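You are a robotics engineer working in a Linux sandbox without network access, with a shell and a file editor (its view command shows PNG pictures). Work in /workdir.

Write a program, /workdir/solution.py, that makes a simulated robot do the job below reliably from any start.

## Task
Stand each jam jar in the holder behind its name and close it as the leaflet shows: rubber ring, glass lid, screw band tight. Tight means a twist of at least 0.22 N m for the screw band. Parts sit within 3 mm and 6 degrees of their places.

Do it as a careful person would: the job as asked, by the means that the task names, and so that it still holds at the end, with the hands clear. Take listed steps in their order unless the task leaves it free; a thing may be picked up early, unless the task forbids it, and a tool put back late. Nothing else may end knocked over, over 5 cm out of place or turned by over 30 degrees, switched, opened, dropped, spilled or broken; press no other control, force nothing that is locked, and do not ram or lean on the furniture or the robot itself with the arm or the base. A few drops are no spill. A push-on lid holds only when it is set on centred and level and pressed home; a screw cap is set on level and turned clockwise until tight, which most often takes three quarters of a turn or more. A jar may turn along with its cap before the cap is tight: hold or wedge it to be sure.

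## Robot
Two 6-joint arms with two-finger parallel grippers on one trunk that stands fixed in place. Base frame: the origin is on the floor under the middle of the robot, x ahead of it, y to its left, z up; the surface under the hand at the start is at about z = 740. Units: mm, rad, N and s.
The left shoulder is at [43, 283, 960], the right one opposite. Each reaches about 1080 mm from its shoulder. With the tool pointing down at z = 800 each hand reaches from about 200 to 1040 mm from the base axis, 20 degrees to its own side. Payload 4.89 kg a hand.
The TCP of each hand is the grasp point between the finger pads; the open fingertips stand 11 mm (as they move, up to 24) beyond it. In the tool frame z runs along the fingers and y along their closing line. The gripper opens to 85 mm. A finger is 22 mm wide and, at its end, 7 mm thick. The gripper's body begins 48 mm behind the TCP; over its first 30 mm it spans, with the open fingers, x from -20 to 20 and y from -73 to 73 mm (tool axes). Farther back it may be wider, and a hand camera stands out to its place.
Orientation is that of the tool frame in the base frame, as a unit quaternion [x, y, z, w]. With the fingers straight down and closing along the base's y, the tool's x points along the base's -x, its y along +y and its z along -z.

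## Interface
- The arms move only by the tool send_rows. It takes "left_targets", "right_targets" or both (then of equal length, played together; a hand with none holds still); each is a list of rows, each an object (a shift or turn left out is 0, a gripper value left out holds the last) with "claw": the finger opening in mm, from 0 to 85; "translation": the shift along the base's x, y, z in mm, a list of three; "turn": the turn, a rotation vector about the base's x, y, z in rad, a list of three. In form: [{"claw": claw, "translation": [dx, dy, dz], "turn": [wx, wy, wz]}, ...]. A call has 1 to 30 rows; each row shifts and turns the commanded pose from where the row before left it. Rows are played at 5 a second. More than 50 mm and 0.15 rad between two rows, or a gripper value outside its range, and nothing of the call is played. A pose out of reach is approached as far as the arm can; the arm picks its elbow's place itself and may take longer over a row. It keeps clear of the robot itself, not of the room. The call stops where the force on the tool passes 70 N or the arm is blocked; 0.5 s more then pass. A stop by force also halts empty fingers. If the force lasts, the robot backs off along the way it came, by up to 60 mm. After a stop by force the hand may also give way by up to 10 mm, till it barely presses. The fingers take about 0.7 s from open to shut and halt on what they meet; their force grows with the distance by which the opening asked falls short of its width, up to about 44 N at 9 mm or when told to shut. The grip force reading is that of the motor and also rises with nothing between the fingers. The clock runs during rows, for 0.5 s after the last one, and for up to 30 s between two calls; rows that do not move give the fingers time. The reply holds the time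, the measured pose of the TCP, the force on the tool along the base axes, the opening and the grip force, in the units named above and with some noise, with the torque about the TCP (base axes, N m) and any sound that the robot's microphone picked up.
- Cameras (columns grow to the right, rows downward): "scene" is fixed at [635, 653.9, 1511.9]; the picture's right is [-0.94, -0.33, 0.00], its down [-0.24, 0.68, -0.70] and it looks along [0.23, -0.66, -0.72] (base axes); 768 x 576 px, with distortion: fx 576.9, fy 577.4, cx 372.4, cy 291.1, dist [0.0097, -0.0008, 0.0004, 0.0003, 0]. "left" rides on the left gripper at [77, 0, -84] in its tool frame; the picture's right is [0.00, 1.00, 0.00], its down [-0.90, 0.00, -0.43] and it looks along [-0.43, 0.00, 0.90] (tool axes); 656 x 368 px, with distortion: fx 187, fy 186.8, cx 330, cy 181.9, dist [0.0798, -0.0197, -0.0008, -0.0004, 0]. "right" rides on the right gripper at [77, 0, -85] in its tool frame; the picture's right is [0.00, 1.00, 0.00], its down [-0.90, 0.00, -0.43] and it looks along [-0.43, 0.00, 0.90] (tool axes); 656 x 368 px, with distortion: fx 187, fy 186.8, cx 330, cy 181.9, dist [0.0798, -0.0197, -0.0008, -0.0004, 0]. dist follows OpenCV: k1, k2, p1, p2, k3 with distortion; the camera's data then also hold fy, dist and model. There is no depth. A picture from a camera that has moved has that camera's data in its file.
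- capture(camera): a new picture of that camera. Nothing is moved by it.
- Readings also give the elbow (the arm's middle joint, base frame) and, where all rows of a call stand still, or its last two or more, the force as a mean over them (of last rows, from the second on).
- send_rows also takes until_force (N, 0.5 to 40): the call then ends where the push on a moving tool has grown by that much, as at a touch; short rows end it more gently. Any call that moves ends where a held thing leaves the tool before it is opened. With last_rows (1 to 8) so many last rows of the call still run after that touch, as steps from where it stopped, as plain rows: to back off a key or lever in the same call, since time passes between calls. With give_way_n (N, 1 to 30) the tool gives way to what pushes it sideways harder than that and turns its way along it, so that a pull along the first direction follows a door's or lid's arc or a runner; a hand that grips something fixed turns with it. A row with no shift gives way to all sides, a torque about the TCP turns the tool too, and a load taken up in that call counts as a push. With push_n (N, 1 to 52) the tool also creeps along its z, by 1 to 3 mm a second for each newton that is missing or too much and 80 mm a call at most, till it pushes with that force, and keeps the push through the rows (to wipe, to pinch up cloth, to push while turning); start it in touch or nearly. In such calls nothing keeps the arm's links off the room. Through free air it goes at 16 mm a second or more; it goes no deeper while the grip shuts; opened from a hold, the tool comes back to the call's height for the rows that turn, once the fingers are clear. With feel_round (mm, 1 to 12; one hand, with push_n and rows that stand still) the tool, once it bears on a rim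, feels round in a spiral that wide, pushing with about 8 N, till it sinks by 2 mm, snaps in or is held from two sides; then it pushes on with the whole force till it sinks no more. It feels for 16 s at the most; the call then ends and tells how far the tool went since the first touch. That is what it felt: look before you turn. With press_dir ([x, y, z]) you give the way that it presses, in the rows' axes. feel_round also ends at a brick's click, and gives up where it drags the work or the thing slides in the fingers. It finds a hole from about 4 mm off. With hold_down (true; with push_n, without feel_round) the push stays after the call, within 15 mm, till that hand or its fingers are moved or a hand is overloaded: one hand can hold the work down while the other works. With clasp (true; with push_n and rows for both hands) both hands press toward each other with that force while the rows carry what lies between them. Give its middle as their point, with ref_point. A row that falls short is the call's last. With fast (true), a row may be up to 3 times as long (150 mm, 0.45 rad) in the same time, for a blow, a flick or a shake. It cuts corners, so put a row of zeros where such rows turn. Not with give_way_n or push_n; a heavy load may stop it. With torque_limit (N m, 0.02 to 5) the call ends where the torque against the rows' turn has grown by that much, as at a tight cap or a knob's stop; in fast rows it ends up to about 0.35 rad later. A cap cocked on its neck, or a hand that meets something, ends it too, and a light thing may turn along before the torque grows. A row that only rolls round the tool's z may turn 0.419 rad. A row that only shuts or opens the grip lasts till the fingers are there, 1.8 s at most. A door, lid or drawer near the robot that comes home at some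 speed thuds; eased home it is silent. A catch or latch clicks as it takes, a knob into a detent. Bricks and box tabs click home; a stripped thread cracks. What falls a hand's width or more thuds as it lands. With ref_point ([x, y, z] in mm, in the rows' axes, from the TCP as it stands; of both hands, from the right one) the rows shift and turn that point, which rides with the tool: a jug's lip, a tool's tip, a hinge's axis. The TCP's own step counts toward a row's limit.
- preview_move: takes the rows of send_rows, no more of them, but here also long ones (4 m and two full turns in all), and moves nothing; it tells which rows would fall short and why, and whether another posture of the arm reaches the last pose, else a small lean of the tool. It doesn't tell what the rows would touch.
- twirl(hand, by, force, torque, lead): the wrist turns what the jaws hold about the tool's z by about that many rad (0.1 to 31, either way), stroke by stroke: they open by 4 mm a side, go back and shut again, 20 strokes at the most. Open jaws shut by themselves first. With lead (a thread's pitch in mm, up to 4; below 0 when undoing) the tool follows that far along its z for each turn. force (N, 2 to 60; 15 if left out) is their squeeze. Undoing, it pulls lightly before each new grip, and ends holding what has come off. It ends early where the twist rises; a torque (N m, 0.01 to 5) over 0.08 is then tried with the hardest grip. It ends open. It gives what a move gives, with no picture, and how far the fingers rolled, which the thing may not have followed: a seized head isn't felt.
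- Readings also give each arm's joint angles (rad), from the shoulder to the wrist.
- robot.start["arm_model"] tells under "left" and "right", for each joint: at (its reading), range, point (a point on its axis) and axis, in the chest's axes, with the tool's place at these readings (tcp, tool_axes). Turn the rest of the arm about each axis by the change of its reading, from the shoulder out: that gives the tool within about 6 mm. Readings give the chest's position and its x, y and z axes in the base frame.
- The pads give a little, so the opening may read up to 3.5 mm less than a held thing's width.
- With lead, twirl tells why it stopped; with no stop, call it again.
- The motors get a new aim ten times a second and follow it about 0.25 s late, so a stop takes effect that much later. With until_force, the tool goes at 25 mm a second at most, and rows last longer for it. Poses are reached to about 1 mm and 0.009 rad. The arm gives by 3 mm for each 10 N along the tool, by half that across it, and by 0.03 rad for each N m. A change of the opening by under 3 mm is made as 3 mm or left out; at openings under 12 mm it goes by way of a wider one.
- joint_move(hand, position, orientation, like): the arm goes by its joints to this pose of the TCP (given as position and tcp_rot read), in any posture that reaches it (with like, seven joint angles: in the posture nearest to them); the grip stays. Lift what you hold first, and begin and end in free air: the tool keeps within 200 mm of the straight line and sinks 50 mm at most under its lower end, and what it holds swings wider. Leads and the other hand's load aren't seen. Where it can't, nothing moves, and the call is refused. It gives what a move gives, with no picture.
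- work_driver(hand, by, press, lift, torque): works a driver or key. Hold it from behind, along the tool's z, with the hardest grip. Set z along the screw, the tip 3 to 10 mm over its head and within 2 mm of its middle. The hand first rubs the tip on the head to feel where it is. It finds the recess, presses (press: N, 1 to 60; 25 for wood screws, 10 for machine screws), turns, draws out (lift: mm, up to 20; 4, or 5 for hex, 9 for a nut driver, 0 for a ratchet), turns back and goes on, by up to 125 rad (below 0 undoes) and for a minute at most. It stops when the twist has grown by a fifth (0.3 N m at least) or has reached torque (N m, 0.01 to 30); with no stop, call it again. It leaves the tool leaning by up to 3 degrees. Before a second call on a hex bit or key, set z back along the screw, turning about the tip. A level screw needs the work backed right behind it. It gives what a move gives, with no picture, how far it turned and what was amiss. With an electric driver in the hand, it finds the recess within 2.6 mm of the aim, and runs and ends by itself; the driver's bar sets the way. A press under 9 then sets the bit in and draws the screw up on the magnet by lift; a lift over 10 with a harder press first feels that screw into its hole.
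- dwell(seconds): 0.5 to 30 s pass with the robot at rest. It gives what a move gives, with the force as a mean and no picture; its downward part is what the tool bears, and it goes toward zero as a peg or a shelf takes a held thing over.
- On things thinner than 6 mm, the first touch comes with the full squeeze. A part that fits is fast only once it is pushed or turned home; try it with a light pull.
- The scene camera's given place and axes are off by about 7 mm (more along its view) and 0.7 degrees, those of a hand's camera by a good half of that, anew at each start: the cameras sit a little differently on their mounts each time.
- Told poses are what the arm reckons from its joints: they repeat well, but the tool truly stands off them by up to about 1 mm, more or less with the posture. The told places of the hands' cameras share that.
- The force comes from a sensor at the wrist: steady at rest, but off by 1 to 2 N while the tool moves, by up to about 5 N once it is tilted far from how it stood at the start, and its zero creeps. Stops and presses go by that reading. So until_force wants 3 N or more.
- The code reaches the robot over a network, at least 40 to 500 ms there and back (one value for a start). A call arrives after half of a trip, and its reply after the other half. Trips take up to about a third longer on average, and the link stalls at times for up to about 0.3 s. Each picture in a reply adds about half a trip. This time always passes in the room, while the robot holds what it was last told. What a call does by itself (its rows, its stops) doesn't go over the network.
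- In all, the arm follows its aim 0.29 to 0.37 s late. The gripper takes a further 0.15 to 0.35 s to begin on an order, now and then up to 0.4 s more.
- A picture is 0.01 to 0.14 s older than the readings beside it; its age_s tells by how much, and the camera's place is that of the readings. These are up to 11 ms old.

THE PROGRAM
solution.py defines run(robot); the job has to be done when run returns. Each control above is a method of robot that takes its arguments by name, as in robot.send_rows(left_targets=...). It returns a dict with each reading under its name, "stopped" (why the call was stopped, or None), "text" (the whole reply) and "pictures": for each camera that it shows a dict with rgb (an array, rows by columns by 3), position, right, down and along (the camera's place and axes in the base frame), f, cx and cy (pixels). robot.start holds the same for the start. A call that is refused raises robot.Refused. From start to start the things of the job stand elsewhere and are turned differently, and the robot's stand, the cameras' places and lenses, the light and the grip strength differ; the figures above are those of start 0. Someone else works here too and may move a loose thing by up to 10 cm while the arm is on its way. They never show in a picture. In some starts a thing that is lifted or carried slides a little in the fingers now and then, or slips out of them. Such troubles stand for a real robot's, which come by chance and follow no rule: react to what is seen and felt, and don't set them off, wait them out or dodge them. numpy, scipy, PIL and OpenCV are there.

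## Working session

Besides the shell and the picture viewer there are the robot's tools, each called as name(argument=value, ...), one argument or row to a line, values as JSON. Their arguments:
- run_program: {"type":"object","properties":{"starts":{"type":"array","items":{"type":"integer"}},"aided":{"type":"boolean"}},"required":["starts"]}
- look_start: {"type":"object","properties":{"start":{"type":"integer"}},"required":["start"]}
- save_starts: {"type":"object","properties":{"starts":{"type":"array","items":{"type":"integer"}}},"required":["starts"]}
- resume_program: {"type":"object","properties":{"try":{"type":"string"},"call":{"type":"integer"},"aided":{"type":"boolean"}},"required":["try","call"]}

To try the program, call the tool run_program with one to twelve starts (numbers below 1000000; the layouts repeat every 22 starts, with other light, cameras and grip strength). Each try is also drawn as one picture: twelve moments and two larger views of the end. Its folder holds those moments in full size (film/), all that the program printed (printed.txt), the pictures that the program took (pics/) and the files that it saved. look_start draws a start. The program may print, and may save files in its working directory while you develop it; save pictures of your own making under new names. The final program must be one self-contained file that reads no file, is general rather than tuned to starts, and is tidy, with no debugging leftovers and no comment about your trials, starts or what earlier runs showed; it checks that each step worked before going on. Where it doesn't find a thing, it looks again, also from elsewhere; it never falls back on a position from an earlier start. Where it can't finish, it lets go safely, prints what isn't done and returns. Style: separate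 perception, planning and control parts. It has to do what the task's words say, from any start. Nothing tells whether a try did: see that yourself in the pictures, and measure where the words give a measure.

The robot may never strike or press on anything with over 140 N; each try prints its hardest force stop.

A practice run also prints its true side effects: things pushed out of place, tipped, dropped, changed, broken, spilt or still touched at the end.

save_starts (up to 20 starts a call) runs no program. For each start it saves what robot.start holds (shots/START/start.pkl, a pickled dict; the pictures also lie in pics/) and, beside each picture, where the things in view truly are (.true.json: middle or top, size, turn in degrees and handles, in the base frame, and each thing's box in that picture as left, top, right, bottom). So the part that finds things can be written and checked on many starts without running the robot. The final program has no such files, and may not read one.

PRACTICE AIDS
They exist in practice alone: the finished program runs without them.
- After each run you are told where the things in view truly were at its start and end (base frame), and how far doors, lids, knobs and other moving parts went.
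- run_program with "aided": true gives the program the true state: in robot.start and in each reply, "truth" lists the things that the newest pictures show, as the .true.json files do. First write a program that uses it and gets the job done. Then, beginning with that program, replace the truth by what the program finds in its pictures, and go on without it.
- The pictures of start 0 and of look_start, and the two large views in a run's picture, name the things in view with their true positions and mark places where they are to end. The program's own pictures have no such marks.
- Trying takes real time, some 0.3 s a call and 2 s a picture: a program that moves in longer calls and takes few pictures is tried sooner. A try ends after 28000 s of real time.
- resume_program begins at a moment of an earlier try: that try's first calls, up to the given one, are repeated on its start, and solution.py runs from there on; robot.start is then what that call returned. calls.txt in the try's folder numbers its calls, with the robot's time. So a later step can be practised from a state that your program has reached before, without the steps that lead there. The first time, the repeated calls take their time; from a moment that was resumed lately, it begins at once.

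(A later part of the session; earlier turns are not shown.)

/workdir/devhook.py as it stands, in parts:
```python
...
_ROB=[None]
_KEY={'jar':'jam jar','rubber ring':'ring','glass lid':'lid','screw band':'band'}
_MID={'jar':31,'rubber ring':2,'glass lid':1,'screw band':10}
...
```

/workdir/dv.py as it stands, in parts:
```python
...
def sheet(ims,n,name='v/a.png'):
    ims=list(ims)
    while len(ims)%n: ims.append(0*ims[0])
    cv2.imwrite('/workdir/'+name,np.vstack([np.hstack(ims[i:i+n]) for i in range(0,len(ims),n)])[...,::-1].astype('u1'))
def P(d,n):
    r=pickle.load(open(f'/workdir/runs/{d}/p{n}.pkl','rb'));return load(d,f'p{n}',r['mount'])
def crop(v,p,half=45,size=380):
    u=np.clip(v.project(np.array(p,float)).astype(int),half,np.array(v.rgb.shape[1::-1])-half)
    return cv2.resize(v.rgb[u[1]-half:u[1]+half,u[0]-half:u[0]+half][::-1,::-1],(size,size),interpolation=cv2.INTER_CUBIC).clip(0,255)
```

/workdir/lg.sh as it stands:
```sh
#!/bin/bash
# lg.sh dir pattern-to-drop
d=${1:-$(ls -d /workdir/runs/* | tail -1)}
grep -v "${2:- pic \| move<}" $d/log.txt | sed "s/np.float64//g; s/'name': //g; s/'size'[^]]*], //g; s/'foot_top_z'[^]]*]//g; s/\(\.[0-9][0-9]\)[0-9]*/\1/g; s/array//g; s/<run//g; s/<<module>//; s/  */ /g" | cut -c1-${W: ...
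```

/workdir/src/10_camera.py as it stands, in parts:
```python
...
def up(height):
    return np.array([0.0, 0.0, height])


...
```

```bash
cd /workdir && W=190 ./lg.sh runs/021_start1 'move<\| pic \|find_holder\|refine_h' | sed -n '/^#194/,/^#330/p' | sed 's/Mz [-0-9.]* //; s/ yaw 0 | true-est/ |/; s/rubber ring/R/; s/yaw -[0-9.]* [a-z]*$//' | head -90; grep -n "70 N\|force" runs/021_start1/log.txt | grep -v TOUCH | cut -c1-300
```

```text
#194 t361.4 l grip<release<put_back [841.8, 391.6, 792.3] [0.5, -0.1, -0.0] F [-0.2, -0.6, 1.2] w 53.2 0.1 
 = find_parts R [860. 152. 760.]1.00 [842. 391. 760.]1.00 [854. 231. 760.]1.00 [848. 311. 760.]1.00
 = measure_closely R [859.56 151.96 760. ] sh 0.94 | [0.44 1.04 0. ] tilt 0 
#203 t376.2 l feel<fetch<add [859.7, 152.2, 777.4] [0.0, -0.1, 0.0] F [-0.2, -0.1, 1.3] w 56.4 0.0 
#204 t377.9 l grip<pinch_lightly<fetch [859.7, 152.2, 777.5] [0.0, -0.1, 0.0] F [-0.4, -0.2, 1.0] w 42.0 1.7 
#205 t379.6 l grip<pinch_lightly<fetch [859.7, 152.2, 777.5] [0.0, -0.1, 0.0] F [-0.2, -0.1, 1.1] w 46.7 0.1 
#206 t381.2 l grip<pinch_lightly<fetch [859.7, 152.2, 777.5] [0.0, -0.1, 0.0] F [-0.3, -0.2, 1.3] w 42.0 0.7 
 = measure_hold R off [ 0.73 -0.17 -18.27] d [ 0.87 -0.17 -0.77] lean 0.0 dl 0.0 | true-est [-0.53 0.37 0.27] tilt 0 
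 = find_mouth jar [750.17 -44.98 752. ] sh 0.51 | [-0.17 -0.02 0. ] tilt 0 
#213 t394.8 l press<sink<lay_ring [749.6, -44.4, 835.2] [0.0, 0.0, 0.1] F [-0.1, -0.3, 1.1] w 42.0 0.7 
#214 t396.8 l press<sink<lay_ring [749.6, -44.6, 833.5] [0.0, -0.1, 0.0] F [-0.7, -0.6, 3.2] w 42.0 0.3 
#215 t398.9 l press<sink<lay_ring [749.5, -44.8, 833.4] [0.0, 0.0, 0.1] F [-0.3, -1.0, 1.3] w 42.0 0.8 
#216 t400.4 l grip<release<lay_ring [749.5, -44.8, 833.4] [0.0, 0.0, 0.1] F [-0.2, -0.6, 1.5] w 53.2 0.1 
 = find_mouth jar [750.01 -44.77 752. ] sh 0.49 | [-0.01 -0.23 0. ] tilt 0 
 = find_mouth jar [749.86 -44.97 752. ] sh 0.42 | [ 0.14 -0.03 0. ] tilt 0 
 = find_mouth jar [749.89 -45.02 752. ] sh 0.48 | [0.11 0.02 0. ] tilt 0 
!! Setback: the place for a part was not seen.
 = find_parts R [842. 391. 760.]1.00 [854. 232. 760.]1.00 [848. 312. 760.]1.00 [741. -19. 740.]0.58
 = measure_closely R [853.84 231.7 760. ] sh 0.93 | [0.16 0.3 0. ] tilt 0 
#237 t432.9 l feel<fetch<add [853.5, 231.7, 777.1] [0.0, -0.1, -0.3] F [-0.3, 0.0, 0.7] w 56.0 0.0 
#238 t434.6 l grip<pinch_lightly<fetch [853.5, 231.7, 777.2] [0.0, -0.1, -0.3] F [-0.1, -0.3, 0.7] w 42.0 0.0 
#239 t436.2 l grip<pinch_lightly<fetch [853.5, 231.7, 777.2] [0.0, -0.1, -0.3] F [-0.4, -0.5, 0.7] w 47.1 0.0 
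#240 t437.7 l grip<pinch_lightly<fetch [853.5, 231.7, 777.2] [0.0, -0.1, -0.3] F [-0.2, -0.3, 0.6] w 42.0 2.3 
#241 t439.4 l grip<pinch_lightly<fetch [853.5, 231.7, 777.2] [0.0, -0.1, -0.3] F [-0.4, -0.2, 0.7] w 46.7 0.0 
#242 t440.9 l grip<pinch_lightly<fetch [853.5, 231.7, 777.2] [0.0, -0.1, -0.3] F [-0.4, -0.5, 0.8] w 42.0 0.5 
 = measure_hold R off [ 0.58 -0.11 -17.47] d [ 0.24 -0.11 -0.27] lean 0.0 dl 0.0 | true-est [ 0.12 -0.09 -0.13] tilt 0 
 = find_mouth jar [749.82 -44.75 752. ] sh 0.50 | [ 0.18 -0.25 0. ] tilt 0 
 = measure_hold R off [ 0.6 -0.09 -17.6 ] d [ 0.02 0.03 -0.13] lean 0.0 dl 0.0 | true-est [-0.4 0.78 0.5 ] tilt 0 
 = find_mouth jar [750. -44.84 752. ] sh 0.52 | [-0. -0.16 0. ] tilt 0 
#255 t463.9 l press<sink<lay_ring [749.2, -44.6, 836.3] [0.1, 0.1, 0.0] F [-0.1, -1.2, 2.8] w 42.0 0.5 
#256 t466.0 l press<sink<lay_ring [749.2, -44.6, 836.3] [0.1, 0.1, 0.0] F [-0.3, -0.6, 1.5] w 42.0 1.1 
#257 t468.2 l grip<release<lay_ring [749.8, -45.0, 837.5] [0.1, 0.2, 0.1] F [-0.2, -0.2, 1.1] w 52.8 0.0 
 = find_mouth jar [749.99 -45. 752. ] sh 0.51 | [ 0.01 -0. 0. ] tilt 0 
 = measure R [750.8 -44.54 812. ] sh 0.54 | [0.2 0.54 0. ] tilt 0 
!! Setback: a ring did not stay on its jar.
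 = find_parts R [842. 391. 760.]1.00 [848. 311. 760.]1.00
 = measure_closely R [847.58 311.61 760. ] sh 0.97 | [-0.58 0.39 0. ] tilt 0 
#268 t485.4 l feel<fetch<add [847.2, 311.1, 777.1] [-0.0, -0.1, 0.1] F [-0.2, -0.4, 1.4] w 56.0 0.1 
#269 t487.1 l grip<pinch_lightly<fetch [847.2, 311.1, 777.2] [-0.0, -0.1, 0.1] F [-0.2, -0.2, 1.5] w 42.0 0.5 
 = measure_hold R off [ 0.67 -0.08 -17.58] d [ 0.29 -0.08 -0.38] lean 0.0 dl 0.0 | true-est [0.23 0.38 0.28] tilt 0 
 = find_mouth jar [749.85 -44.96 752. ] sh 0.50 | [ 0.15 -0.04 0. ] tilt 0 
 = measure_hold R off [ 0.72 -0.08 -17.64] d [ 0.05 -0.01 -0.06] lean 0.0 dl 0.0 | true-est [-0.42 0.38 0.94] tilt 0 
 = find_mouth jar [749.72 -44.9 752. ] sh 0.51 | [ 0.28 -0.1 0. ] tilt 0 
#280 t508.3 l press<sink<lay_ring [749.1, -45.0, 839.3] [0.0, 0.0, 0.1] F [-0.5, -0.3, 2.2] w 42.4 0.7 
!! Setback: the fingers did not meet the jar's rim.
 = measure_hold R off [ 1.65 0.21 -26.21] d [ 0.93 0.29 -8.57] lean 0.0 dl 0.0 | true-est [ 0.25 -0.21 -1.09] tilt 1 
#285 t518.8 l feel<put_back<free_hands [848.9, 309.0, 782.3] [0.1, -0.3, -0.7] F [0.3, -0.5, 7.0] w 43.5 1.3 heard: thud stops so far: 1, the hardest at 70 N stopped in row 5 (left 
#286 t520.5 l grip<release<put_back [847.9, 308.7, 781.0] [0.1, -0.2, -0.5] F [-0.1, 0.4, 1.0] w 52.8 0.1 stops so far: 1, the hardest at 70 N
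 = find_parts R [879. 324. 760.]0.71
 = measure_closely R [877.88 323.45 760. ] sh 0.60 | [2.12 2.55 0. ] tilt 16 
#295 t535.4 l feel<fetch<add [877.8, 323.4, 779.3] [-0.3, -0.0, -0.2] F [-1.0, 0.2, 5.5] w 56.0 0.4 stops so far: 1, the hardest at 70 N
#296 t537.3 l grip<pinch_lightly<fetch [878.3, 322.6, 781.7] [0.0, -0.1, -0.5] F [-0.7, -1.3, 9.7] w 42.8 2.1 stops so far: 1, the hardest at 70 N
#297 t539.6 l grip<pinch_lightly<fetch [878.2, 322.6, 781.9] [0.0, -0.1, -0.5] F [-0.1, -0.2, 1.1] w 47.1 0.1 stops so far: 1, the hardest at 70 N
#298 t541.1 l grip<pinch_lightly<fetch [878.2, 322.6, 782.0] [0.0, -0.1, -0.5] F [-0.3, -0.6, 1.4] w 42.4 0.1 stops so far: 1, the hardest at 70 N
#299 t542.6 l grip<pinch_lightly<fetch [878.2, 322.6, 782.0] [0.0, -0.1, -0.5] F [-0.2, -0.5, 1.2] w 47.1 0.1 stops so far: 1, the hardest at 70 N
#300 t544.2 l grip<pinch_lightly<fetch [878.2, 322.6, 782.1] [0.0, -0.1, -0.5] F [-0.2, -0.5, 1.2] w 41.2 0.2 stops so far: 1, the hardest at 70 N
#301 t545.9 l grip<pinch_lightly<fetch [878.1, 322.5, 782.1] [0.0, -0.1, -0.5] F [-0.2, -0.4, 1.3] w 47.1 0.0 stops so far: 1, the hardest at 70 N
#302 t547.6 l grip<pinch_lightly<fetch [878.1, 322.5, 782.1] [0.0, -0.1, -0.5] F [-0.3, -0.2, 1.3] w 41.2 0.1 stops so far: 1, the hardest at 70 N
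#303 t549.1 l grip<pinch_lightly<fetch [878.1, 322.5, 782.1] [0.0, -0.1, -0.5] F [-0.3, -0.3, 1.2] w 47.1 0.1 stops so far: 1, the hardest at 70 N
#304 t550.8 l grip<pinch_lightly<fetch [878.2, 322.5, 782.1] [0.0, -0.1, -0.5] F [-0.2, -0.3, 1.2] w 41.2 0.2 stops so far: 1, the hardest at 70 N
#305 t552.3 l grip<pinch_lightly<fetch [878.2, 322.5, 782.1] [0.0, -0.1, -0.5] F [-0.2, -0.5, 1.0] w 47.1 0.1 stops so far: 1, the hardest at 70 N
#306 t554.0 l grip<pinch_lightly<fetch [878.2, 322.5, 782.1] [0.0, -0.1, -0.5] F [-0.3, -0.3, 1.3] w 41.2 0.1 stops so far: 1, the hardest at 70 N
#307 t555.6 l grip<pinch_lightly<fetch [878.1, 322.5, 782.1] [0.0, -0.1, -0.5] F [-0.2, -0.2, 1.3] w 47.1 0.1 stops so far: 1, the hardest at 70 N
#308 t557.4 l grip<pinch_lightly<fetch [878.2, 322.6, 782.4] [0.0, -0.1, -0.5] F [0.1, -0.3, 1.5] w 40.9 1.0 stops so far: 1, the hardest at 70 N
 = measure_hold None
!! Setback: a R slipped out of the fingers.
 = measure_hold None
#316 t574.2 l grip<release<put_back [878.0, 323.3, 792.1] [-0.0, -0.2, 0.1] F [-0.1, -0.1, 1.6] w 53.2 0.0 stops so far: 1, the hardest at 70 N
 = find_parts R [890. 322. 760.]0.71 [743. -8. 752.]0.56
!! Setback: the left hand did not arrive (out of reach).
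!! Setback: a move was refused (86.1 is not a number from 0 to 85).
!! Setback: the left hand did not arrive (out of reach).
!! Setback: a move was refused (85.1 is not a number from 0 to 85).
 = find_parts R [890. 322. 760.]0.70
 = measure_closely R [887.96 322.99 760. ] sh 0.53 | [ 4.04 1.01 -2. ] tilt 17 
#331 t600.9 l feel<fetch<add [887.9, 322.9, 777.1] [-14.9, 0.1, -0.1] F [-0.3, 0.0, 1.8] w 56.4 0.1 stops so far: 1, the hardest at 70 N
#332 t602.5 l grip<pinch_lightly<fetch [887.9, 322.9, 777.3] [-14.9, 0.1, -0.1] F [0.0, 0.1, 2.0] w 41.6 0.5 stops so far: 1, the hardest at 70 N
 = measure_hold R off [ -7.9 0.55 -14.37] d [-7.93 0.55 2.93] lean 0.0 dl 0.0 | true-est [ 0.2 -0.16 -5.73] tilt 16 
 = find_mouth jar [749.32 36.81 752. ] sh 0.50 | [-0.32 0.19 0. ] tilt 0 
 = measure_hold None
!! Setback: a R slipped out of the fingers.
 = measure_hold None
#344 t625.1 l grip<release<put_back [887.8, 323.1, 792.5] [-14.9, 0.1, 0.1] F [-0.2, 0.2, 1.7] w 53.6 0.1 stops so far: 1, the hardest at 70 N
 = find_parts R [888. 320. 760.]1.00
 = measure_closely R [889.4 320.94 752. ] sh 0.97 | [-0.4 1.06 0. ] tilt 0 
#353 t639.3 l feel<fetch<add [889.7, 320.7, 775.3] [15.1, 0.1, 0.4] F [-0.1, -0.2, 1.7] w 56.4 0.0 stops so far: 1, the hardest at 70 N
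#354 t640.8 l grip<pinch_lightly<fetch [889.7, 320.7, 775.5] [15.1, 0.1, 0.4] F [-0.2, -0.1, 2.1] w 41.6 0.6 stops so far: 1, the hardest at 70 N
 = measure_hold None
!! Setback: a R slipped out of the fingers.
 = measure_hold None
377:#285 t518.8 l feel<put_back<free_hands [848.9, 309.0, 782.3] [0.1, -0.3, -0.7] F [0.3, -0.5, 7.0] Mz -0.01 w 43.5 1.3 heard: thud stops so far: 1, the hardest at 70 N stopped in row 5 (left hand): the force on the tool passed its limit at 70 N (the readings are from after the stop); the commande
378:#286 t520.5 l grip<release<put_back [847.9, 308.7, 781.0] [0.1, -0.2, -0.5] F [-0.1, 0.4, 1.0] Mz 0.02 w 52.8 0.1 stops so far: 1, the hardest at 70 N
379:#287 t522.6 l move<rise<free_hands [848.0, 308.6, 859.3] [0.1, -0.2, -0.5] F [-0.4, 0.0, 0.5] Mz 0.01 w 52.8 0.1 stops so far: 1, the hardest at 70 N
380:#288 t524.5 l move<go<search [899.4, 270.0, 949.7] [-0.3, 0.3, 0.5] F [-0.6, -0.1, 0.6] Mz 0.01 w 84.7 0.0 stops so far: 1, the hardest at 70 N
383:#290 t527.8 l move<go<fetch [878.8, 324.1, 850.6] [0.2, 0.0, -0.1] F [-0.3, -0.4, 1.6] Mz 0.02 w 84.7 0.0 stops so far: 1, the hardest at 70 N
384:#291 t529.5 l move<go<fetch [879.1, 324.0, 816.5] [0.2, 0.0, 0.0] F [-0.3, -0.4, 1.7] Mz 0.02 w 84.7 0.1 stops so far: 1, the hardest at 70 N
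387:#293 t532.1 l move<fetch<add [877.8, 323.3, 803.8] [-0.3, 0.0, 0.0] F [-0.2, -0.1, 1.5] Mz 0.0 w 56.0 0.1 stops so far: 1, the hardest at 70 N
388:#294 t533.4 l move<settle<fetch [877.9, 323.3, 794.7] [-0.3, 0.0, 0.0] F [-0.2, -0.2, 1.3] Mz 0.01 w 56.0 0.1 stops so far: 1, the hardest at 70 N
389:#295 t535.4 l feel<fetch<add [877.8, 323.4, 779.3] [-0.3, -0.0, -0.2] F [-1.0, 0.2, 5.5] Mz 0.0 w 56.0 0.4 stops so far: 1, the hardest at 70 N
390:#296 t537.3 l grip<pinch_lightly<fetch [878.3, 322.6, 781.7] [0.0, -0.1, -0.5] F [-0.7, -1.3, 9.7] Mz 0.04 w 42.8 2.1 stops so far: 1, the hardest at 70 N
391:#297 t539.6 l grip<pinch_lightly<fetch [878.2, 322.6, 781.9] [0.0, -0.1, -0.5] F [-0.1, -0.2, 1.1] Mz 0.0 w 47.1 0.1 stops so far: 1, the hardest at 70 N
392:#298 t541.1 l grip<pinch_lightly<fetch [878.2, 322.6, 782.0] [0.0, -0.1, -0.5] F [-0.3, -0.6, 1.4] Mz 0.0 w 42.4 0.1 stops so far: 1, the hardest at 70 N
393:#299 t542.6 l grip<pinch_lightly<fetch [878.2, 322.6, 782.0] [0.0, -0.1, -0.5] F [-0.2, -0.5, 1.2] Mz 0.0 w 47.1 0.1 stops so far: 1, the hardest at 70 N
394:#300 t544.2 l grip<pinch_lightly<fetch [878.2, 322.6, 782.1] [0.0, -0.1, -0.5] F [-0.2, -0.5, 1.2] Mz -0.01 w 41.2 0.2 stops so far: 1, the hardest at 70 N
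395:#301 t545.9 l grip<pinch_lightly<fetch [878.1, 322.5, 782.1] [0.0, -0.1, -0.5] F [-0.2, -0.4, 1.3] Mz 0.0 w 47.1 0.0 stops so far: 1, the hardest at 70 N
396:#302 t547.6 l grip<pinch_lightly<fetch [878.1, 322.5, 782.1] [0.0, -0.1, -0.5] F [-0.3, -0.2, 1.3] Mz -0.01 w 41.2 0.1 stops so far: 1, the hardest at 70 N
397:#303 t549.1 l grip<pinch_lightly<fetch [878.1, 322.5, 782.1] [0.0, -0.1, -0.5] F [-0.3, -0.3, 1.2] Mz 0.0 w 47.1 0.1 stops so far: 1, the hardest at 70 N
398:#304 t550.8 l grip<pinch_lightly<fetch [878.2, 322.5, 782.1] [0.0, -0.1, -0.5] F [-0.2, -0.3, 1.2] Mz 0.0 w 41.2 0.2 stops so far: 1, the hardest at 70 N
399:#305 t552.3 l grip<pinch_lightly<fetch [878.2, 322.5, 782.1] [0.0, -0.1, -0.5] F [-0.2, -0.5, 1.0] Mz -0.01 w 47.1 0.1 stops so far: 1, the hardest at 70 N
400:#306 t554.0 l grip<pinch_lightly<fetch [878.2, 322.5, 782.1] [0.0, -0.1, -0.5] F [-0.3, -0.3, 1.3] Mz -0.01 w 41.2 0.1 stops so far: 1, the hardest at 70 N
401:#307 t555.6 l grip<pinch_lightly<fetch [878.1, 322.5, 782.1] [0.0, -0.1, -0.5] F [-0.2, -0.2, 1.3] Mz 0.0 w 47.1 0.1 stops so far: 1, the hardest at 70 N
402:#308 t557.4 l grip<pinch_lightly<fetch [878.2, 322.6, 782.4] [0.0, -0.1, -0.5] F [0.1, -0.3, 1.5] Mz 0.0 w 40.9 1.0 stops so far: 1, the hardest at 70 N
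403:#309 t559.8 l move<fetch<add [877.6, 323.5, 800.8] [0.0, 0.2, 0.0] F [0.1, -0.7, 0.7] Mz -0.01 w 40.5 0.1 stops so far: 1, the hardest at 70 N
404:#310 t561.7 l move<rise<fetch [877.7, 323.3, 862.4] [0.0, 0.2, 0.0] F [-0.4, -0.3, 0.8] Mz 0.01 w 40.5 0.0 stops so far: 1, the hardest at 70 N
405:#311 t565.6 l move<go<look_into [826.4, -45.9, 862.1] [0.0, 0.2, 0.0] F [-0.2, 0.0, 1.2] Mz 0.01 w 40.5 0.1 stops so far: 1, the hardest at 70 N
411:#314 t570.5 l move<go<put_back [878.1, 323.4, 861.9] [-0.0, -0.2, 0.1] F [-0.7, -0.5, 1.1] Mz 0.0 w 40.5 0.1 stops so far: 1, the hardest at 70 N
412:#315 t572.5 l move<go<put_back [878.1, 323.3, 792.0] [-0.0, -0.2, 0.1] F [-0.2, -0.1, 1.8] Mz 0.01 w 40.5 0.1 stops so far: 1, the hardest at 70 N
413:#316 t574.2 l grip<release<put_back [878.0, 323.3, 792.1] [-0.0, -0.2, 0.1] F [-0.1, -0.1, 1.6] Mz 0.02 w 53.2 0.0 stops so far: 1, the hardest at 70 N
414:#317 t576.1 l move<rise<free_hands [877.6, 323.3, 860.2] [-0.0, -0.2, 0.1] F [-0.4, 0.1, 0.7] Mz 0.0 w 53.2 0.0 stops so far: 1, the hardest at 70 N
415:#318 t578.0 l move<go<search [899.8, 269.3, 949.5] [-0.0, 0.2, -0.1] F [-0.3, 0.0, 1.1] Mz 0.01 w 85.1 0.0 stops so far: 1, the hardest at 70 N
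418:#320 t582.3 l move<go<fetch [743.1, -8.4, 850.4] [-0.0, 0.2, -0.1] F [-0.3, 0.0, 1.4] Mz 0.01 w 85.1 0.1 stops so far: 1, the hardest at 70 N
419:#321 t584.2 l move<go<fetch [743.3, -9.3, 825.4] [0.0, -0.2, -0.5] F [-7.7, 0.6, 32.0] Mz 0.0 w 86.1 1.4 stops so far: 1, the hardest at 70 N
422:#322 t585.7 l move<rise<go [742.9, -8.4, 833.3] [-0.0, -0.2, 0.1] F [-0.4, -0.1, 1.2] Mz 0.02 w 85.1 0.0 stops so far: 1, the hardest at 70 N
425:#323 t587.3 l move<rise<go [743.8, -7.8, 851.5] [-0.0, -0.2, 0.1] F [-0.3, -0.4, 0.9] Mz 0.01 w 85.1 0.0 stops so far: 1, the hardest at 70 N
426:#324 t590.2 l move<go<search [899.8, 270.4, 950.2] [0.0, -0.1, 0.0] F [-0.2, -0.6, 1.3] Mz 0.01 w 85.1 0.0 stops so far: 1, the hardest at 70 N
429:#326 t593.4 l move<go<fetch [889.7, 322.4, 850.7] [-0.1, 0.0, 0.0] F [0.0, -0.1, 1.7] Mz 0.01 w 85.1 0.0 stops so far: 1, the hardest at 70 N
430:#327 t595.1 l move<go<fetch [890.7, 322.1, 816.9] [-0.1, 0.0, 0.0] F [-0.5, 0.1, 1.6] Mz 0.03 w 85.1 0.2 stops so far: 1, the hardest at 70 N
433:#329 t597.5 l move<fetch<add [888.6, 323.3, 804.9] [-14.9, 0.1, -0.1] F [-0.4, -0.4, 1.2] Mz 0.02 w 56.4 0.1 stops so far: 1, the hardest at 70 N
434:#330 t598.8 l move<settle<fetch [887.9, 322.9, 794.5] [-14.9, 0.1, -0.1] F [-0.5, -0.2, 1.2] Mz 0.02 w 56.4 0.0 stops so far: 1, the hardest at 70 N
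435:#331 t600.9 l feel<fetch<add [887.9, 322.9, 777.1] [-14.9, 0.1, -0.1] F [-0.3, 0.0, 1.8] Mz 0.01 w 56.4 0.1 stops so far: 1, the hardest at 70 N
436:#332 t602.5 l grip<pinch_lightly<fetch [887.9, 322.9, 777.3] [-14.9, 0.1, -0.1] F [0.0, 0.1, 2.0] Mz 0.02 w 41.6 0.5 stops so far: 1, the hardest at 70 N
< truncated lines 132-214 >
... far: 1, the hardest at 70 N
575:#438 t794.4 l move<rise<free_hands [889.0, 320.3, 858.8] [-45.2, -0.1, -0.2] F [-0.5, -0.1, 1.3] Mz 0.01 w 59.3 0.1 stops so far: 1, the hardest at 70 N
576:#439 t796.8 l move<go<search [899.6, 269.2, 949.6] [-0.1, 0.0, 0.3] F [-0.5, 0.3, 1.6] Mz 0.01 w 85.1 0.0 stops so far: 1, the hardest at 70 N
579:#441 t800.2 l move<go<fetch [887.7, 318.5, 850.8] [-0.1, -0.0, -0.1] F [-0.6, -0.4, 1.6] Mz 0.03 w 85.1 0.0 stops so far: 1, the hardest at 70 N
580:#442 t801.9 l move<go<fetch [887.5, 318.9, 817.1] [-0.1, -0.0, -0.1] F [-0.7, -0.2, 2.3] Mz 0.02 w 85.1 0.2 stops so far: 1, the hardest at 70 N
583:#444 t805.0 l move<fetch<add [889.0, 320.6, 796.7] [45.0, 0.1, -0.1] F [-0.7, -0.1, 2.0] Mz 0.01 w 56.4 0.1 stops so far: 1, the hardest at 70 N
584:#445 t806.3 l move<settle<fetch [889.3, 320.8, 786.5] [44.9, 0.1, 0.0] F [-0.7, -0.2, 1.9] Mz 0.03 w 56.4 0.1 stops so far: 1, the hardest at 70 N
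585:#446 t808.2 l feel<fetch<add [889.1, 320.6, 774.8] [44.9, 0.1, 0.0] F [-0.7, -0.2, 1.8] Mz 0.03 w 56.4 0.1 stops so far: 1, the hardest at 70 N
586:#447 t809.9 l grip<pinch_lightly<fetch [889.1, 320.6, 774.8] [44.9, 0.1, 0.0] F [-0.9, -0.2, 2.1] Mz 0.02 w 42.0 0.5 stops so far: 1, the hardest at 70 N
587:#448 t812.4 l move<fetch<add [889.0, 320.7, 798.9] [44.9, 0.1, 0.0] F [-0.7, -0.3, 1.0] Mz 0.01 w 41.2 0.1 stops so far: 1, the hardest at 70 N
588:#449 t814.2 l move<rise<fetch [888.9, 320.5, 861.9] [44.9, 0.1, 0.0] F [-0.5, 0.1, 0.7] Mz 0.02 w 41.2 0.0 stops so far: 1, the hardest at 70 N
589:#450 t818.3 l move<go<look_into [746.1, -46.5, 862.2] [0.3, -0.3, 0.3] F [-0.5, 0.1, 1.5] Mz 0.02 w 41.2 0.0 stops so far: 1, the hardest at 70 N
593:#452 t820.8 l move<hover<lay_ring [679.3, -46.1, 862.4] [-0.2, 0.1, -0.0] F [-0.5, -0.1, 1.5] Mz 0.02 w 41.2 0.0 stops so far: 1, the hardest at 70 N
594:#453 t822.5 l move<settle<hover [679.3, -45.9, 849.0] [0.3, 0.2, 0.0] F [-0.3, -0.2, 2.3] Mz 0.02 w 41.2 0.0 stops so far: 1, the hardest at 70 N
595:#454 t823.8 l move<settle<hover [679.2, -46.2, 850.2] [0.3, 0.2, 0.0] F [-0.8, -0.2, 2.2] Mz 0.02 w 41.2 0.1 stops so far: 1, the hardest at 70 N
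596:#455 t825.8 l press<sink<lay_ring [679.3, -45.9, 848.0] [0.3, 0.2, 0.0] F [-0.4, -0.1, 2.2] Mz 0.01 w 41.2 0.0 stops so far: 1, the hardest at 70 N
597:#456 t827.9 l press<sink<lay_ring [679.2, -46.1, 847.1] [0.3, 0.2, 0.0] F [-0.5, -0.3, 1.9] Mz 0.01 w 41.2 0.0 stops so far: 1, the hardest at 70 N
598:#457 t830.0 l press<sink<lay_ring [679.2, -46.0, 845.0] [0.3, 0.2, 0.0] F [-0.9, 0.0, 1.8] Mz 0.01 w 41.2 0.1 stops so far: 1, the hardest at 70 N
599:#458 t832.1 l press<sink<lay_ring [679.4, -46.0, 843.5] [0.3, 0.2, 0.0] F [-0.8, -0.3, 2.0] Mz 0.01 w 41.2 0.0 stops so far: 1, the hardest at 70 N
600:#459 t834.2 l press<sink<lay_ring [679.2, -45.9, 842.2] [0.3, 0.2, 0.0] F [-1.0, -0.2, 2.3] Mz 0.02 w 41.2 0.1 stops so far: 1, the hardest at 70 N
601:#460 t836.3 l press<sink<lay_ring [679.1, -45.9, 841.2] [0.3, 0.2, 0.0] F [-1.0, -0.7, 2.0] Mz 0.02 w 41.2 0.0 stops so far: 1, the hardest at 70 N
602:#461 t838.3 l press<sink<lay_ring [679.0, -46.0, 839.1] [0.3, 0.2, 0.0] F [-1.0, -0.3, 2.0] Mz 0.01 w 41.2 0.1 stops so far: 1, the hardest at 70 N
603:#462 t840.4 l press<sink<lay_ring [679.2, -46.1, 837.9] [0.3, 0.2, 0.0] F [-0.5, 0.0, 2.1] Mz 0.01 w 41.2 0.1 stops so far: 1, the hardest at 70 N
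604:#463 t842.5 l press<sink<lay_ring [679.0, -46.1, 836.1] [0.3, 0.2, 0.0] F [-0.5, -0.4, 2.0] Mz 0.02 w 41.2 0.0 stops so far: 1, the hardest at 70 N
605:#464 t844.6 l press<sink<lay_ring [679.1, -46.1, 835.0] [0.3, 0.2, 0.0] F [-0.6, -0.4, 2.0] Mz 0.01 w 41.2 0.0 stops so far: 1, the hardest at 70 N
606:#465 t846.2 l grip<release<lay_ring [679.0, -46.0, 835.1] [0.2, -0.1, -0.5] F [-0.6, -0.3, 1.8] Mz 0.01 w 53.2 0.0 stops so far: 1, the hardest at 70 N
607:#466 t847.9 l move<rise<go [678.9, -45.7, 860.1] [0.2, -0.1, -0.5] F [-0.8, -0.2, 0.8] Mz 0.01 w 53.2 0.0 stops so far: 1, the hardest at 70 N
608:#467 t849.6 l move<go<look_into [746.8, -46.8, 860.4] [-0.2, -0.2, 0.3] F [-1.0, -0.3, 1.3] Mz 0.01 w 53.2 0.0 stops so far: 1, the hardest at 70 N
611:#469 t851.8 l move<go<locate [744.8, -5.5, 934.5] [-0.2, 0.1, -0.0] F [-0.5, -0.4, 1.3] Mz 0.0 w 85.1 0.1 stops so far: 1, the hardest at 70 N
615:#471 t855.5 l move<go<look_into [747.0, -46.2, 850.4] [-0.2, 0.1, -0.0] F [-0.6, 0.0, 1.9] Mz 0.03 w 85.1 0.0 stops so far: 1, the hardest at 70 N
618:#473 t857.9 l move<go<locate [744.5, -5.0, 935.1] [0.3, 0.0, -0.1] F [-0.5, -0.5, 0.9] Mz 0.01 w 85.1 0.1 stops so far: 1, the hardest at 70 N
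622:#475 t861.2 l move<go<look_into [746.7, -45.7, 850.2] [-0.2, -0.0, -0.1] F [-0.6, 0.1, 1.9] Mz 0.03 w 85.1 0.1 stops so far: 1, the hardest at 70 N
627:#477 t864.9 l move<go<search [899.5, 270.4, 949.9] [-0.2, -0.0, -0.1] F [-0.3, -0.3, 1.8] Mz 0.01 w 85.1 0.0 stops so far: 1, the hardest at 70 N
630:#479 t868.0 l move<go<fetch [887.8, 319.3, 850.9] [0.2, -0.3, 0.2] F [-0.7, -0.5, 2.0] Mz 0.02 w 85.1 0.0 stops so far: 1, the hardest at 70 N
631:#480 t869.7 l move<go<fetch [887.4, 319.1, 816.7] [0.2, 0.1, -0.1] F [-0.6, -0.5, 2.1] Mz 0.04 w 85.1 0.0 stops so far: 1, the hardest at 70 N
634:#482 t873.2 l move<fetch<add [889.0, 320.6, 796.3] [-60.1, 0.1, -0.1] F [-0.2, -0.1, 2.4] Mz 0.01 w 56.4 0.0 stops so far: 1, the hardest at 70 N
635:#483 t874.5 l move<settle<fetch [889.1, 320.6, 786.0] [-60.0, 0.1, -0.1] F [-0.8, -0.6, 2.0] Mz 0.02 w 56.4 0.0 stops so far: 1, the hardest at 70 N
638:#485 t877.5 l grip<free_hands<run [889.0, 320.7, 782.4] [-60.0, 0.1, -0.1] F [-0.4, -0.4, 2.1] Mz 0.02 w 59.3 0.0 stops so far: 1, the hardest at 70 N
639:#486 t879.5 l move<rise<free_hands [889.5, 321.0, 858.8] [-60.0, 0.1, 0.1] F [-0.6, -0.3, 1.4] Mz 0.01 w 59.3 0.0 stops so far: 1, the hardest at 70 N
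640:#487 t882.4 l move<go<search [900.4, 270.2, 949.7] [-0.1, -0.2, 0.3] F [-0.6, -0.1, 1.0] Mz 0.01 w 85.1 0.0 stops so far: 1, the hardest at 70 N
643:#489 t885.8 l move<go<fetch [887.4, 319.5, 850.4] [-0.2, -0.1, 0.2] F [-0.6, -0.5, 1.8] Mz 0.02 w 85.1 0.0 stops so far: 1, the hardest at 70 N
644:#490 t887.5 l move<go<fetch [887.6, 319.3, 817.1] [0.3, -0.3, -0.2] F [-0.5, 0.2, 1.9] Mz 0.02 w 85.1 0.0 stops so far: 1, the hardest at 70 N
647:#492 t891.0 l move<fetch<add [889.5, 320.5, 796.1] [60.0, 0.2, -0.1] F [-0.6, -0.3, 2.0] Mz 0.03 w 56.4 0.1 stops so far: 1, the hardest at 70 N
648:#493 t892.3 l move<settle<fetch [889.5, 320.5, 786.5] [60.0, 0.2, -0.1] F [-0.5, -0.5, 2.0] Mz 0.02 w 56.4 0.1 stops so far: 1, the hardest at 70 N
649:#494 t894.1 l feel<fetch<add [889.3, 320.5, 774.8] [60.0, 0.2, -0.1] F [-0.4, -0.3, 2.2] Mz 0.03 w 56.4 0.0 stops so far: 1, the hardest at 70 N
650:#495 t896.0 l grip<pinch_lightly<fetch [889.3, 320.5, 774.9] [60.0, 0.2, -0.1] F [-0.5, -0.2, 2.2] Mz 0.04 w 41.2 0.0 stops so far: 1, the hardest at 70 N
651:#496 t897.5 l grip<pinch_lightly<fetch [889.3, 320.5, 774.9] [60.0, 0.2, -0.1] F [-0.6, -0.2, 2.2] Mz 0.04 w 47.1 0.1 stops so far: 1, the hardest at 70 N
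652:#497 t899.2 l grip<pinch_lightly<fetch [889.3, 320.5, 774.9] [60.0, 0.2, -0.1] F [-0.6, -0.2, 2.2] Mz 0.04 w 41.2 0.0 stops so far: 1, the hardest at 70 N
653:#498 t900.9 l grip<pinch_lightly<fetch [889.3, 320.5, 774.9] [60.0, 0.2, -0.1] F [-0.4, -0.4, 2.0] Mz 0.05 w 47.1 0.1 stops so far: 1, the hardest at 70 N
654:#499 t902.6 l grip<pinch_lightly<fetch [889.3, 320.5, 774.9] [60.0, 0.2, -0.1] F [-0.4, -0.4, 2.3] Mz 0.04 w 41.2 0.0 stops so far: 1, the hardest at 70 N
655:#500 t904.0 l grip<pinch_lightly<fetch [889.3, 320.5, 774.9] [60.0, 0.2, -0.1] F [-0.4, -0.3, 1.9] Mz 0.05 w 47.1 0.1 stops so far: 1, the hardest at 70 N
656:#501 t905.7 l grip<pinch_lightly<fetch [889.3, 320.5, 774.9] [60.0, 0.2, -0.1] F [-0.6, -0.4, 2.1] Mz 0.03 w 41.2 0.0 stops so far: 1, the hardest at 70 N
657:#502 t907.2 l grip<pinch_lightly<fetch [889.3, 320.5, 774.9] [60.0, 0.2, -0.1] F [-0.4, -0.3, 2.1] Mz 0.04 w 47.1 0.1 stops so far: 1, the hardest at 70 N
658:#503 t909.0 l grip<pinch_lightly<fetch [889.3, 320.5, 774.9] [60.0, 0.2, -0.1] F [-0.5, -0.3, 2.0] Mz 0.03 w 40.9 0.3 stops so far: 1, the hardest at 70 N
659:#504 t910.7 l grip<pinch_lightly<fetch [889.3, 320.5, 774.9] [60.0, 0.2, -0.1] F [-0.4, -0.2, 2.1] Mz 0.05 w 47.7 0.0 stops so far: 1, the hardest at 70 N
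660:#505 t912.4 l grip<pinch_lightly<fetch [889.3, 320.5, 774.9] [60.0, 0.2, -0.1] F [-0.5, -0.3, 2.2] Mz 0.04 w 40.9 0.6 stops so far: 1, the hardest at 70 N
661:#506 t914.9 l move<fetch<add [889.3, 320.6, 798.9] [60.0, 0.2, -0.1] F [-0.7, -0.5, 1.3] Mz 0.01 w 40.9 0.7 stops so far: 1, the hardest at 70 N
662:#507 t916.8 l move<rise<fetch [889.1, 320.4, 862.8] [60.0, 0.2, -0.1] F [-0.7, -0.2, 0.7] Mz 0.01 w 40.9 0.8 stops so far: 1, the hardest at 70 N
663:#508 t920.2 l move<go<look_into [746.4, 35.5, 862.7] [0.2, -0.1, 0.5] F [-0.1, -0.1, 1.4] Mz 0.03 w 40.9 0.7 stops so far: 1, the hardest at 70 N
667:#510 t922.7 l move<hover<lay_ring [669.2, 36.8, 862.3] [-0.3, -0.3, 0.0] F [-0.4, -0.5, 1.3] Mz 0.03 w 40.9 0.5 stops so far: 1, the hardest at 70 N
668:#511 t924.4 l move<settle<hover [669.4, 36.8, 839.9] [0.2, 0.1, -0.3] F [-1.0, -0.5, 1.9] Mz 0.03 w 40.9 0.8 stops so far: 1, the hardest at 70 N
669:#512 t926.5 l press<sink<lay_ring [669.3, 37.0, 838.0] [0.2, 0.1, -0.3] F [-0.9, -0.7, 1.8] Mz 0.02 w 40.9 0.3 stops so far: 1, the hardest at 70 N
670:#513 t928.6 l press<sink<lay_ring [669.3, 36.8, 837.2] [0.2, 0.1, -0.3] F [-0.8, -0.8, 2.1] Mz 0.03 w 40.9 0.4 stops so far: 1, the hardest at 70 N
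671:#514 t930.6 l press<sink<lay_ring [669.5, 37.0, 835.1] [0.2, 0.1, -0.3] F [-0.6, -0.9, 1.9] Mz 0.03 w 40.9 0.6 stops so far: 1, the hardest at 70 N
672:#515 t932.7 l press<sink<lay_ring [669.1, 36.6, 834.0] [0.2, 0.0, -0.3] F [-0.9, -0.4, 3.3] Mz 0.02 w 40.9 0.6 stops so far: 1, the hardest at 70 N
673:#516 t934.8 l press<sink<lay_ring [669.1, 36.6, 833.9] [0.2, 0.0, -0.5] F [-1.3, -0.3, 4.2] Mz 0.02 w 40.9 0.6 stops so far: 1, the hardest at 70 N
674:#517 t936.4 l grip<release<lay_ring [669.4, 36.8, 832.8] [0.2, 0.3, 0.0] F [-0.6, -0.6, 2.2] Mz 0.03 w 52.8 0.0 stops so far: 1, the hardest at 70 N
675:#518 t938.1 l move<rise<go [669.2, 36.8, 859.7] [0.2, 0.3, 0.0] F [-0.9, -0.7, 1.1] Mz 0.02 w 52.8 0.1 stops so far: 1, the hardest at 70 N
676:#519 t939.9 l move<go<look_into [746.2, 36.4, 859.8] [-0.3, 0.0, 0.3] F [-1.1, -0.7, 1.4] Mz 0.0 w 52.8 0.0 stops so far: 1, the hardest at 70 N
681:#521 t943.1 l move<go<search [899.6, 270.6, 949.4] [0.1, -0.0, 0.1] F [-1.2, -0.7, 1.2] Mz 0.01 w 84.7 0.0 stops so far: 1, the hardest at 70 N
684:#523 t947.3 l move<go<fetch [743.5, -7.5, 850.4] [0.1, -0.1, 0.1] F [-0.7, -0.2, 1.4] Mz 0.02 w 84.7 0.0 stops so far: 1, the hardest at 70 N
685:#524 t949.2 l move<go<fetch [743.8, -8.5, 825.1] [0.0, -0.1, -0.5] F [-6.9, -1.2, 33.9] Mz -0.02 w 86.1 2.7 stops so far: 1, the hardest at 70 N
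688:#525 t951.1 l move<rise<go [744.0, -6.6, 833.9] [0.1, -0.0, 0.1] F [-0.7, -0.3, 0.9] Mz 0.01 w 84.7 0.0 stops so far: 1, the hardest at 70 N
690:#526 t952.4 l grip<free_hands<run [744.0, -6.6, 833.9] [0.1, -0.1, 0.1] F [-0.8, -0.3, 0.7] Mz 0.01 w 84.7 0.1 stops so far: 1, the hardest at 70 N
691:#527 t953.6 l move<rise<free_hands [744.0, -6.6, 850.6] [0.1, -0.1, 0.1] F [-0.9, -0.3, 0.9] Mz 0.03 w 84.7 0.0 stops so far: 1, the hardest at 70 N
692:#528 t956.5 l move<go<search [900.2, 270.4, 950.0] [0.1, 0.0, -0.1] F [-1.2, -0.9, 1.2] Mz 0.03 w 84.7 0.0 stops so far: 1, the hardest at 70 N
695:#530 t960.7 l move<go<fetch [743.6, -6.8, 850.4] [0.1, -0.1, -0.0] F [-0.9, 0.0, 1.4] Mz 0.01 w 84.7 0.0 stops so far: 1, the hardest at 70 N
696:#531 t962.6 l move<go<fetch [744.0, -8.1, 825.2] [-0.2, -0.0, -0.5] F [-8.1, 0.0, 32.0] Mz 0.12 w 86.1 2.7 stops so far: 1, the hardest at 70 N
699:#532 t964.5 l move<rise<go [743.7, -6.5, 833.9] [-0.5, 0.0, 0.0] F [-0.5, -0.6, 0.5] Mz 0.02 w 84.7 0.1 stops so far: 1, the hardest at 70 N
701:#533 t965.8 l grip<free_hands<run [743.7, -6.5, 833.9] [-0.5, 0.0, 0.0] F [-0.8, -0.5, 0.9] Mz 0.02 w 84.7 0.0 stops so far: 1, the hardest at 70 N
702:#534 t967.1 l move<rise<free_hands [743.5, -6.6, 851.1] [-0.5, 0.0, 0.0] F [-0.8, -0.8, 1.0] Mz 0.02 w 84.7 0.0 stops so far: 1, the hardest at 70 N
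703:#535 t969.6 l move<go<survey_mats [880.3, 179.3, 950.1] [0.0, 0.0, 0.0] F [-1.0, -1.2, 1.4] Mz 0.03 w 84.7 0.2 stops so far: 1, the hardest at 70 N
706:#537 t973.5 l move<go<park [559.5, 399.8, 950.1] [0.0, -0.1, 0.0] F [-0.8, -0.6, 1.1] Mz 0.02 w 84.7 0.1 stops so far: 1, the hardest at 70 N
707:#538 t976.6 r move<go<survey_mats [880.1, -159.8, 949.7] [0.0, 0.1, 0.0] F [-0.4, -1.3, 0.1] Mz -0.01 w 85.1 0.0 stops so far: 1, the hardest at 70 N
710:#540 t979.6 r move<go<locate [744.4, -4.5, 935.5] [0.0, 0.0, 0.0] F [0.3, -1.1, 0.5] Mz -0.01 w 85.1 0.1 stops so far: 1, the hardest at 70 N
715:#542 t983.5 r move<go<push [588.2, -5.2, 852.3] [0.5, -0.0, 0.1] F [0.3, -1.2, 0.6] Mz 0.0 w 85.1 0.1 stops so far: 1, the hardest at 70 N
716:#543 t988.4 r feel<push<give_back [588.9, -5.2, 765.6] [0.5, -0.0, 0.1] F [0.6, -1.4, 1.0] Mz 0.0 w 85.1 0.1 stops so far: 1, the hardest at 70 N
717:#544 t989.6 r move<push<give_back [595.2, -5.1, 766.0] [0.5, -0.0, 0.1] F [-0.4, -1.4, 1.0] Mz 0.0 w 85.1 0.1 stops so far: 1, the hardest at 70 N
718:#545 t995.0 r push<give_back [697.0, 3.3, 766.3] [0.1, 0.2, -0.3] F [-13.6, -2.0, 3.5] Mz 0.01 w 85.1 0.8 stops so far: 1, the hardest at 70 N
719:#546 t996.3 r move<push<give_back [692.2, 2.4, 766.1] [0.0, 0.0, -0.3] F [0.3, -1.1, 0.4] Mz -0.01 w 85.1 0.1 stops so far: 1, the hardest at 70 N
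720:#547 t998.4 r move<rise<go [691.9, 2.5, 850.9] [0.0, 0.0, -0.3] F [0.2, -1.5, 0.8] Mz 0.0 w 85.1 0.0 stops so far: 1, the hardest at 70 N
721:#548 t1000.4 r move<go<locate [839.6, -1.6, 934.7] [-0.0, 0.3, -0.1] F [0.3, -1.1, 0.7] Mz -0.02 w 85.1 0.0 stops so far: 1, the hardest at 70 N
726:#550 t1004.0 r move<go<push [687.0, 2.7, 852.1] [0.5, -0.3, 0.2] F [0.8, -1.4, 0.4] Mz 0.01 w 85.1 0.1 stops so far: 1, the hardest at 70 N
727:#551 t1008.9 r feel<push<give_back [687.1, 3.3, 765.5] [0.5, -0.3, 0.2] F [0.7, -1.6, 1.1] Mz 0.01 w 85.1 0.1 stops so far: 1, the hardest at 70 N
728:#552 t1010.2 r move<push<give_back [693.9, 2.4, 765.9] [0.0, 0.1, 0.0] F [0.1, -1.1, 0.6] Mz -0.01 w 85.1 0.2 stops so far: 1, the hardest at 70 N
729:#553 t1015.7 r push<give_back [801.3, 10.6, 766.3] [-0.1, 0.3, -0.1] F [-16.0, -2.5, 4.3] Mz -0.09 w 85.1 0.8 stops so far: 1, the hardest at 70 N
730:#554 t1017.0 r move<push<give_back [795.6, 9.7, 765.6] [0.0, 0.1, 0.0] F [0.3, -1.3, 0.7] Mz 0.0 w 85.1 0.1 stops so far: 1, the hardest at 70 N
731:#555 t1019.0 r move<rise<go [795.7, 9.9, 850.6] [0.0, 0.1, 0.0] F [0.1, -1.4, 0.7] Mz 0.0 w 85.1 0.0 stops so far: 1, the hardest at 70 N
732:#556 t1021.1 r move<go<locate [857.7, -35.0, 935.2] [0.0, 0.1, 0.0] F [0.3, -1.3, 0.1] Mz 0.0 w 85.1 0.0 stops so far: 1, the hardest at 70 N
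736:#558 t1026.5 r move<go<park [559.6, -400.8, 950.2] [0.0, 0.1, 0.0] F [0.7, -1.3, 0.4] Mz -0.02 w 85.1 0.0 stops so far: 1, the hardest at 70 N
```

```bash
cd /workdir && cat > t9.py <<'E'
from dv import *
d='021_start1';ims=[]
for n in (81,111,141,172):
    v=P(d,n);p=np.r_[v.origin[:2],752];ims.append(crop(v,p+up(60),45,460))
for n in (51,113,143,149):
    v=P(d,n);ims.append(crop(v,[929,318,790],90,460))
sheet(ims,4)
E
python3 t9.py
```

```text
(no output)
```

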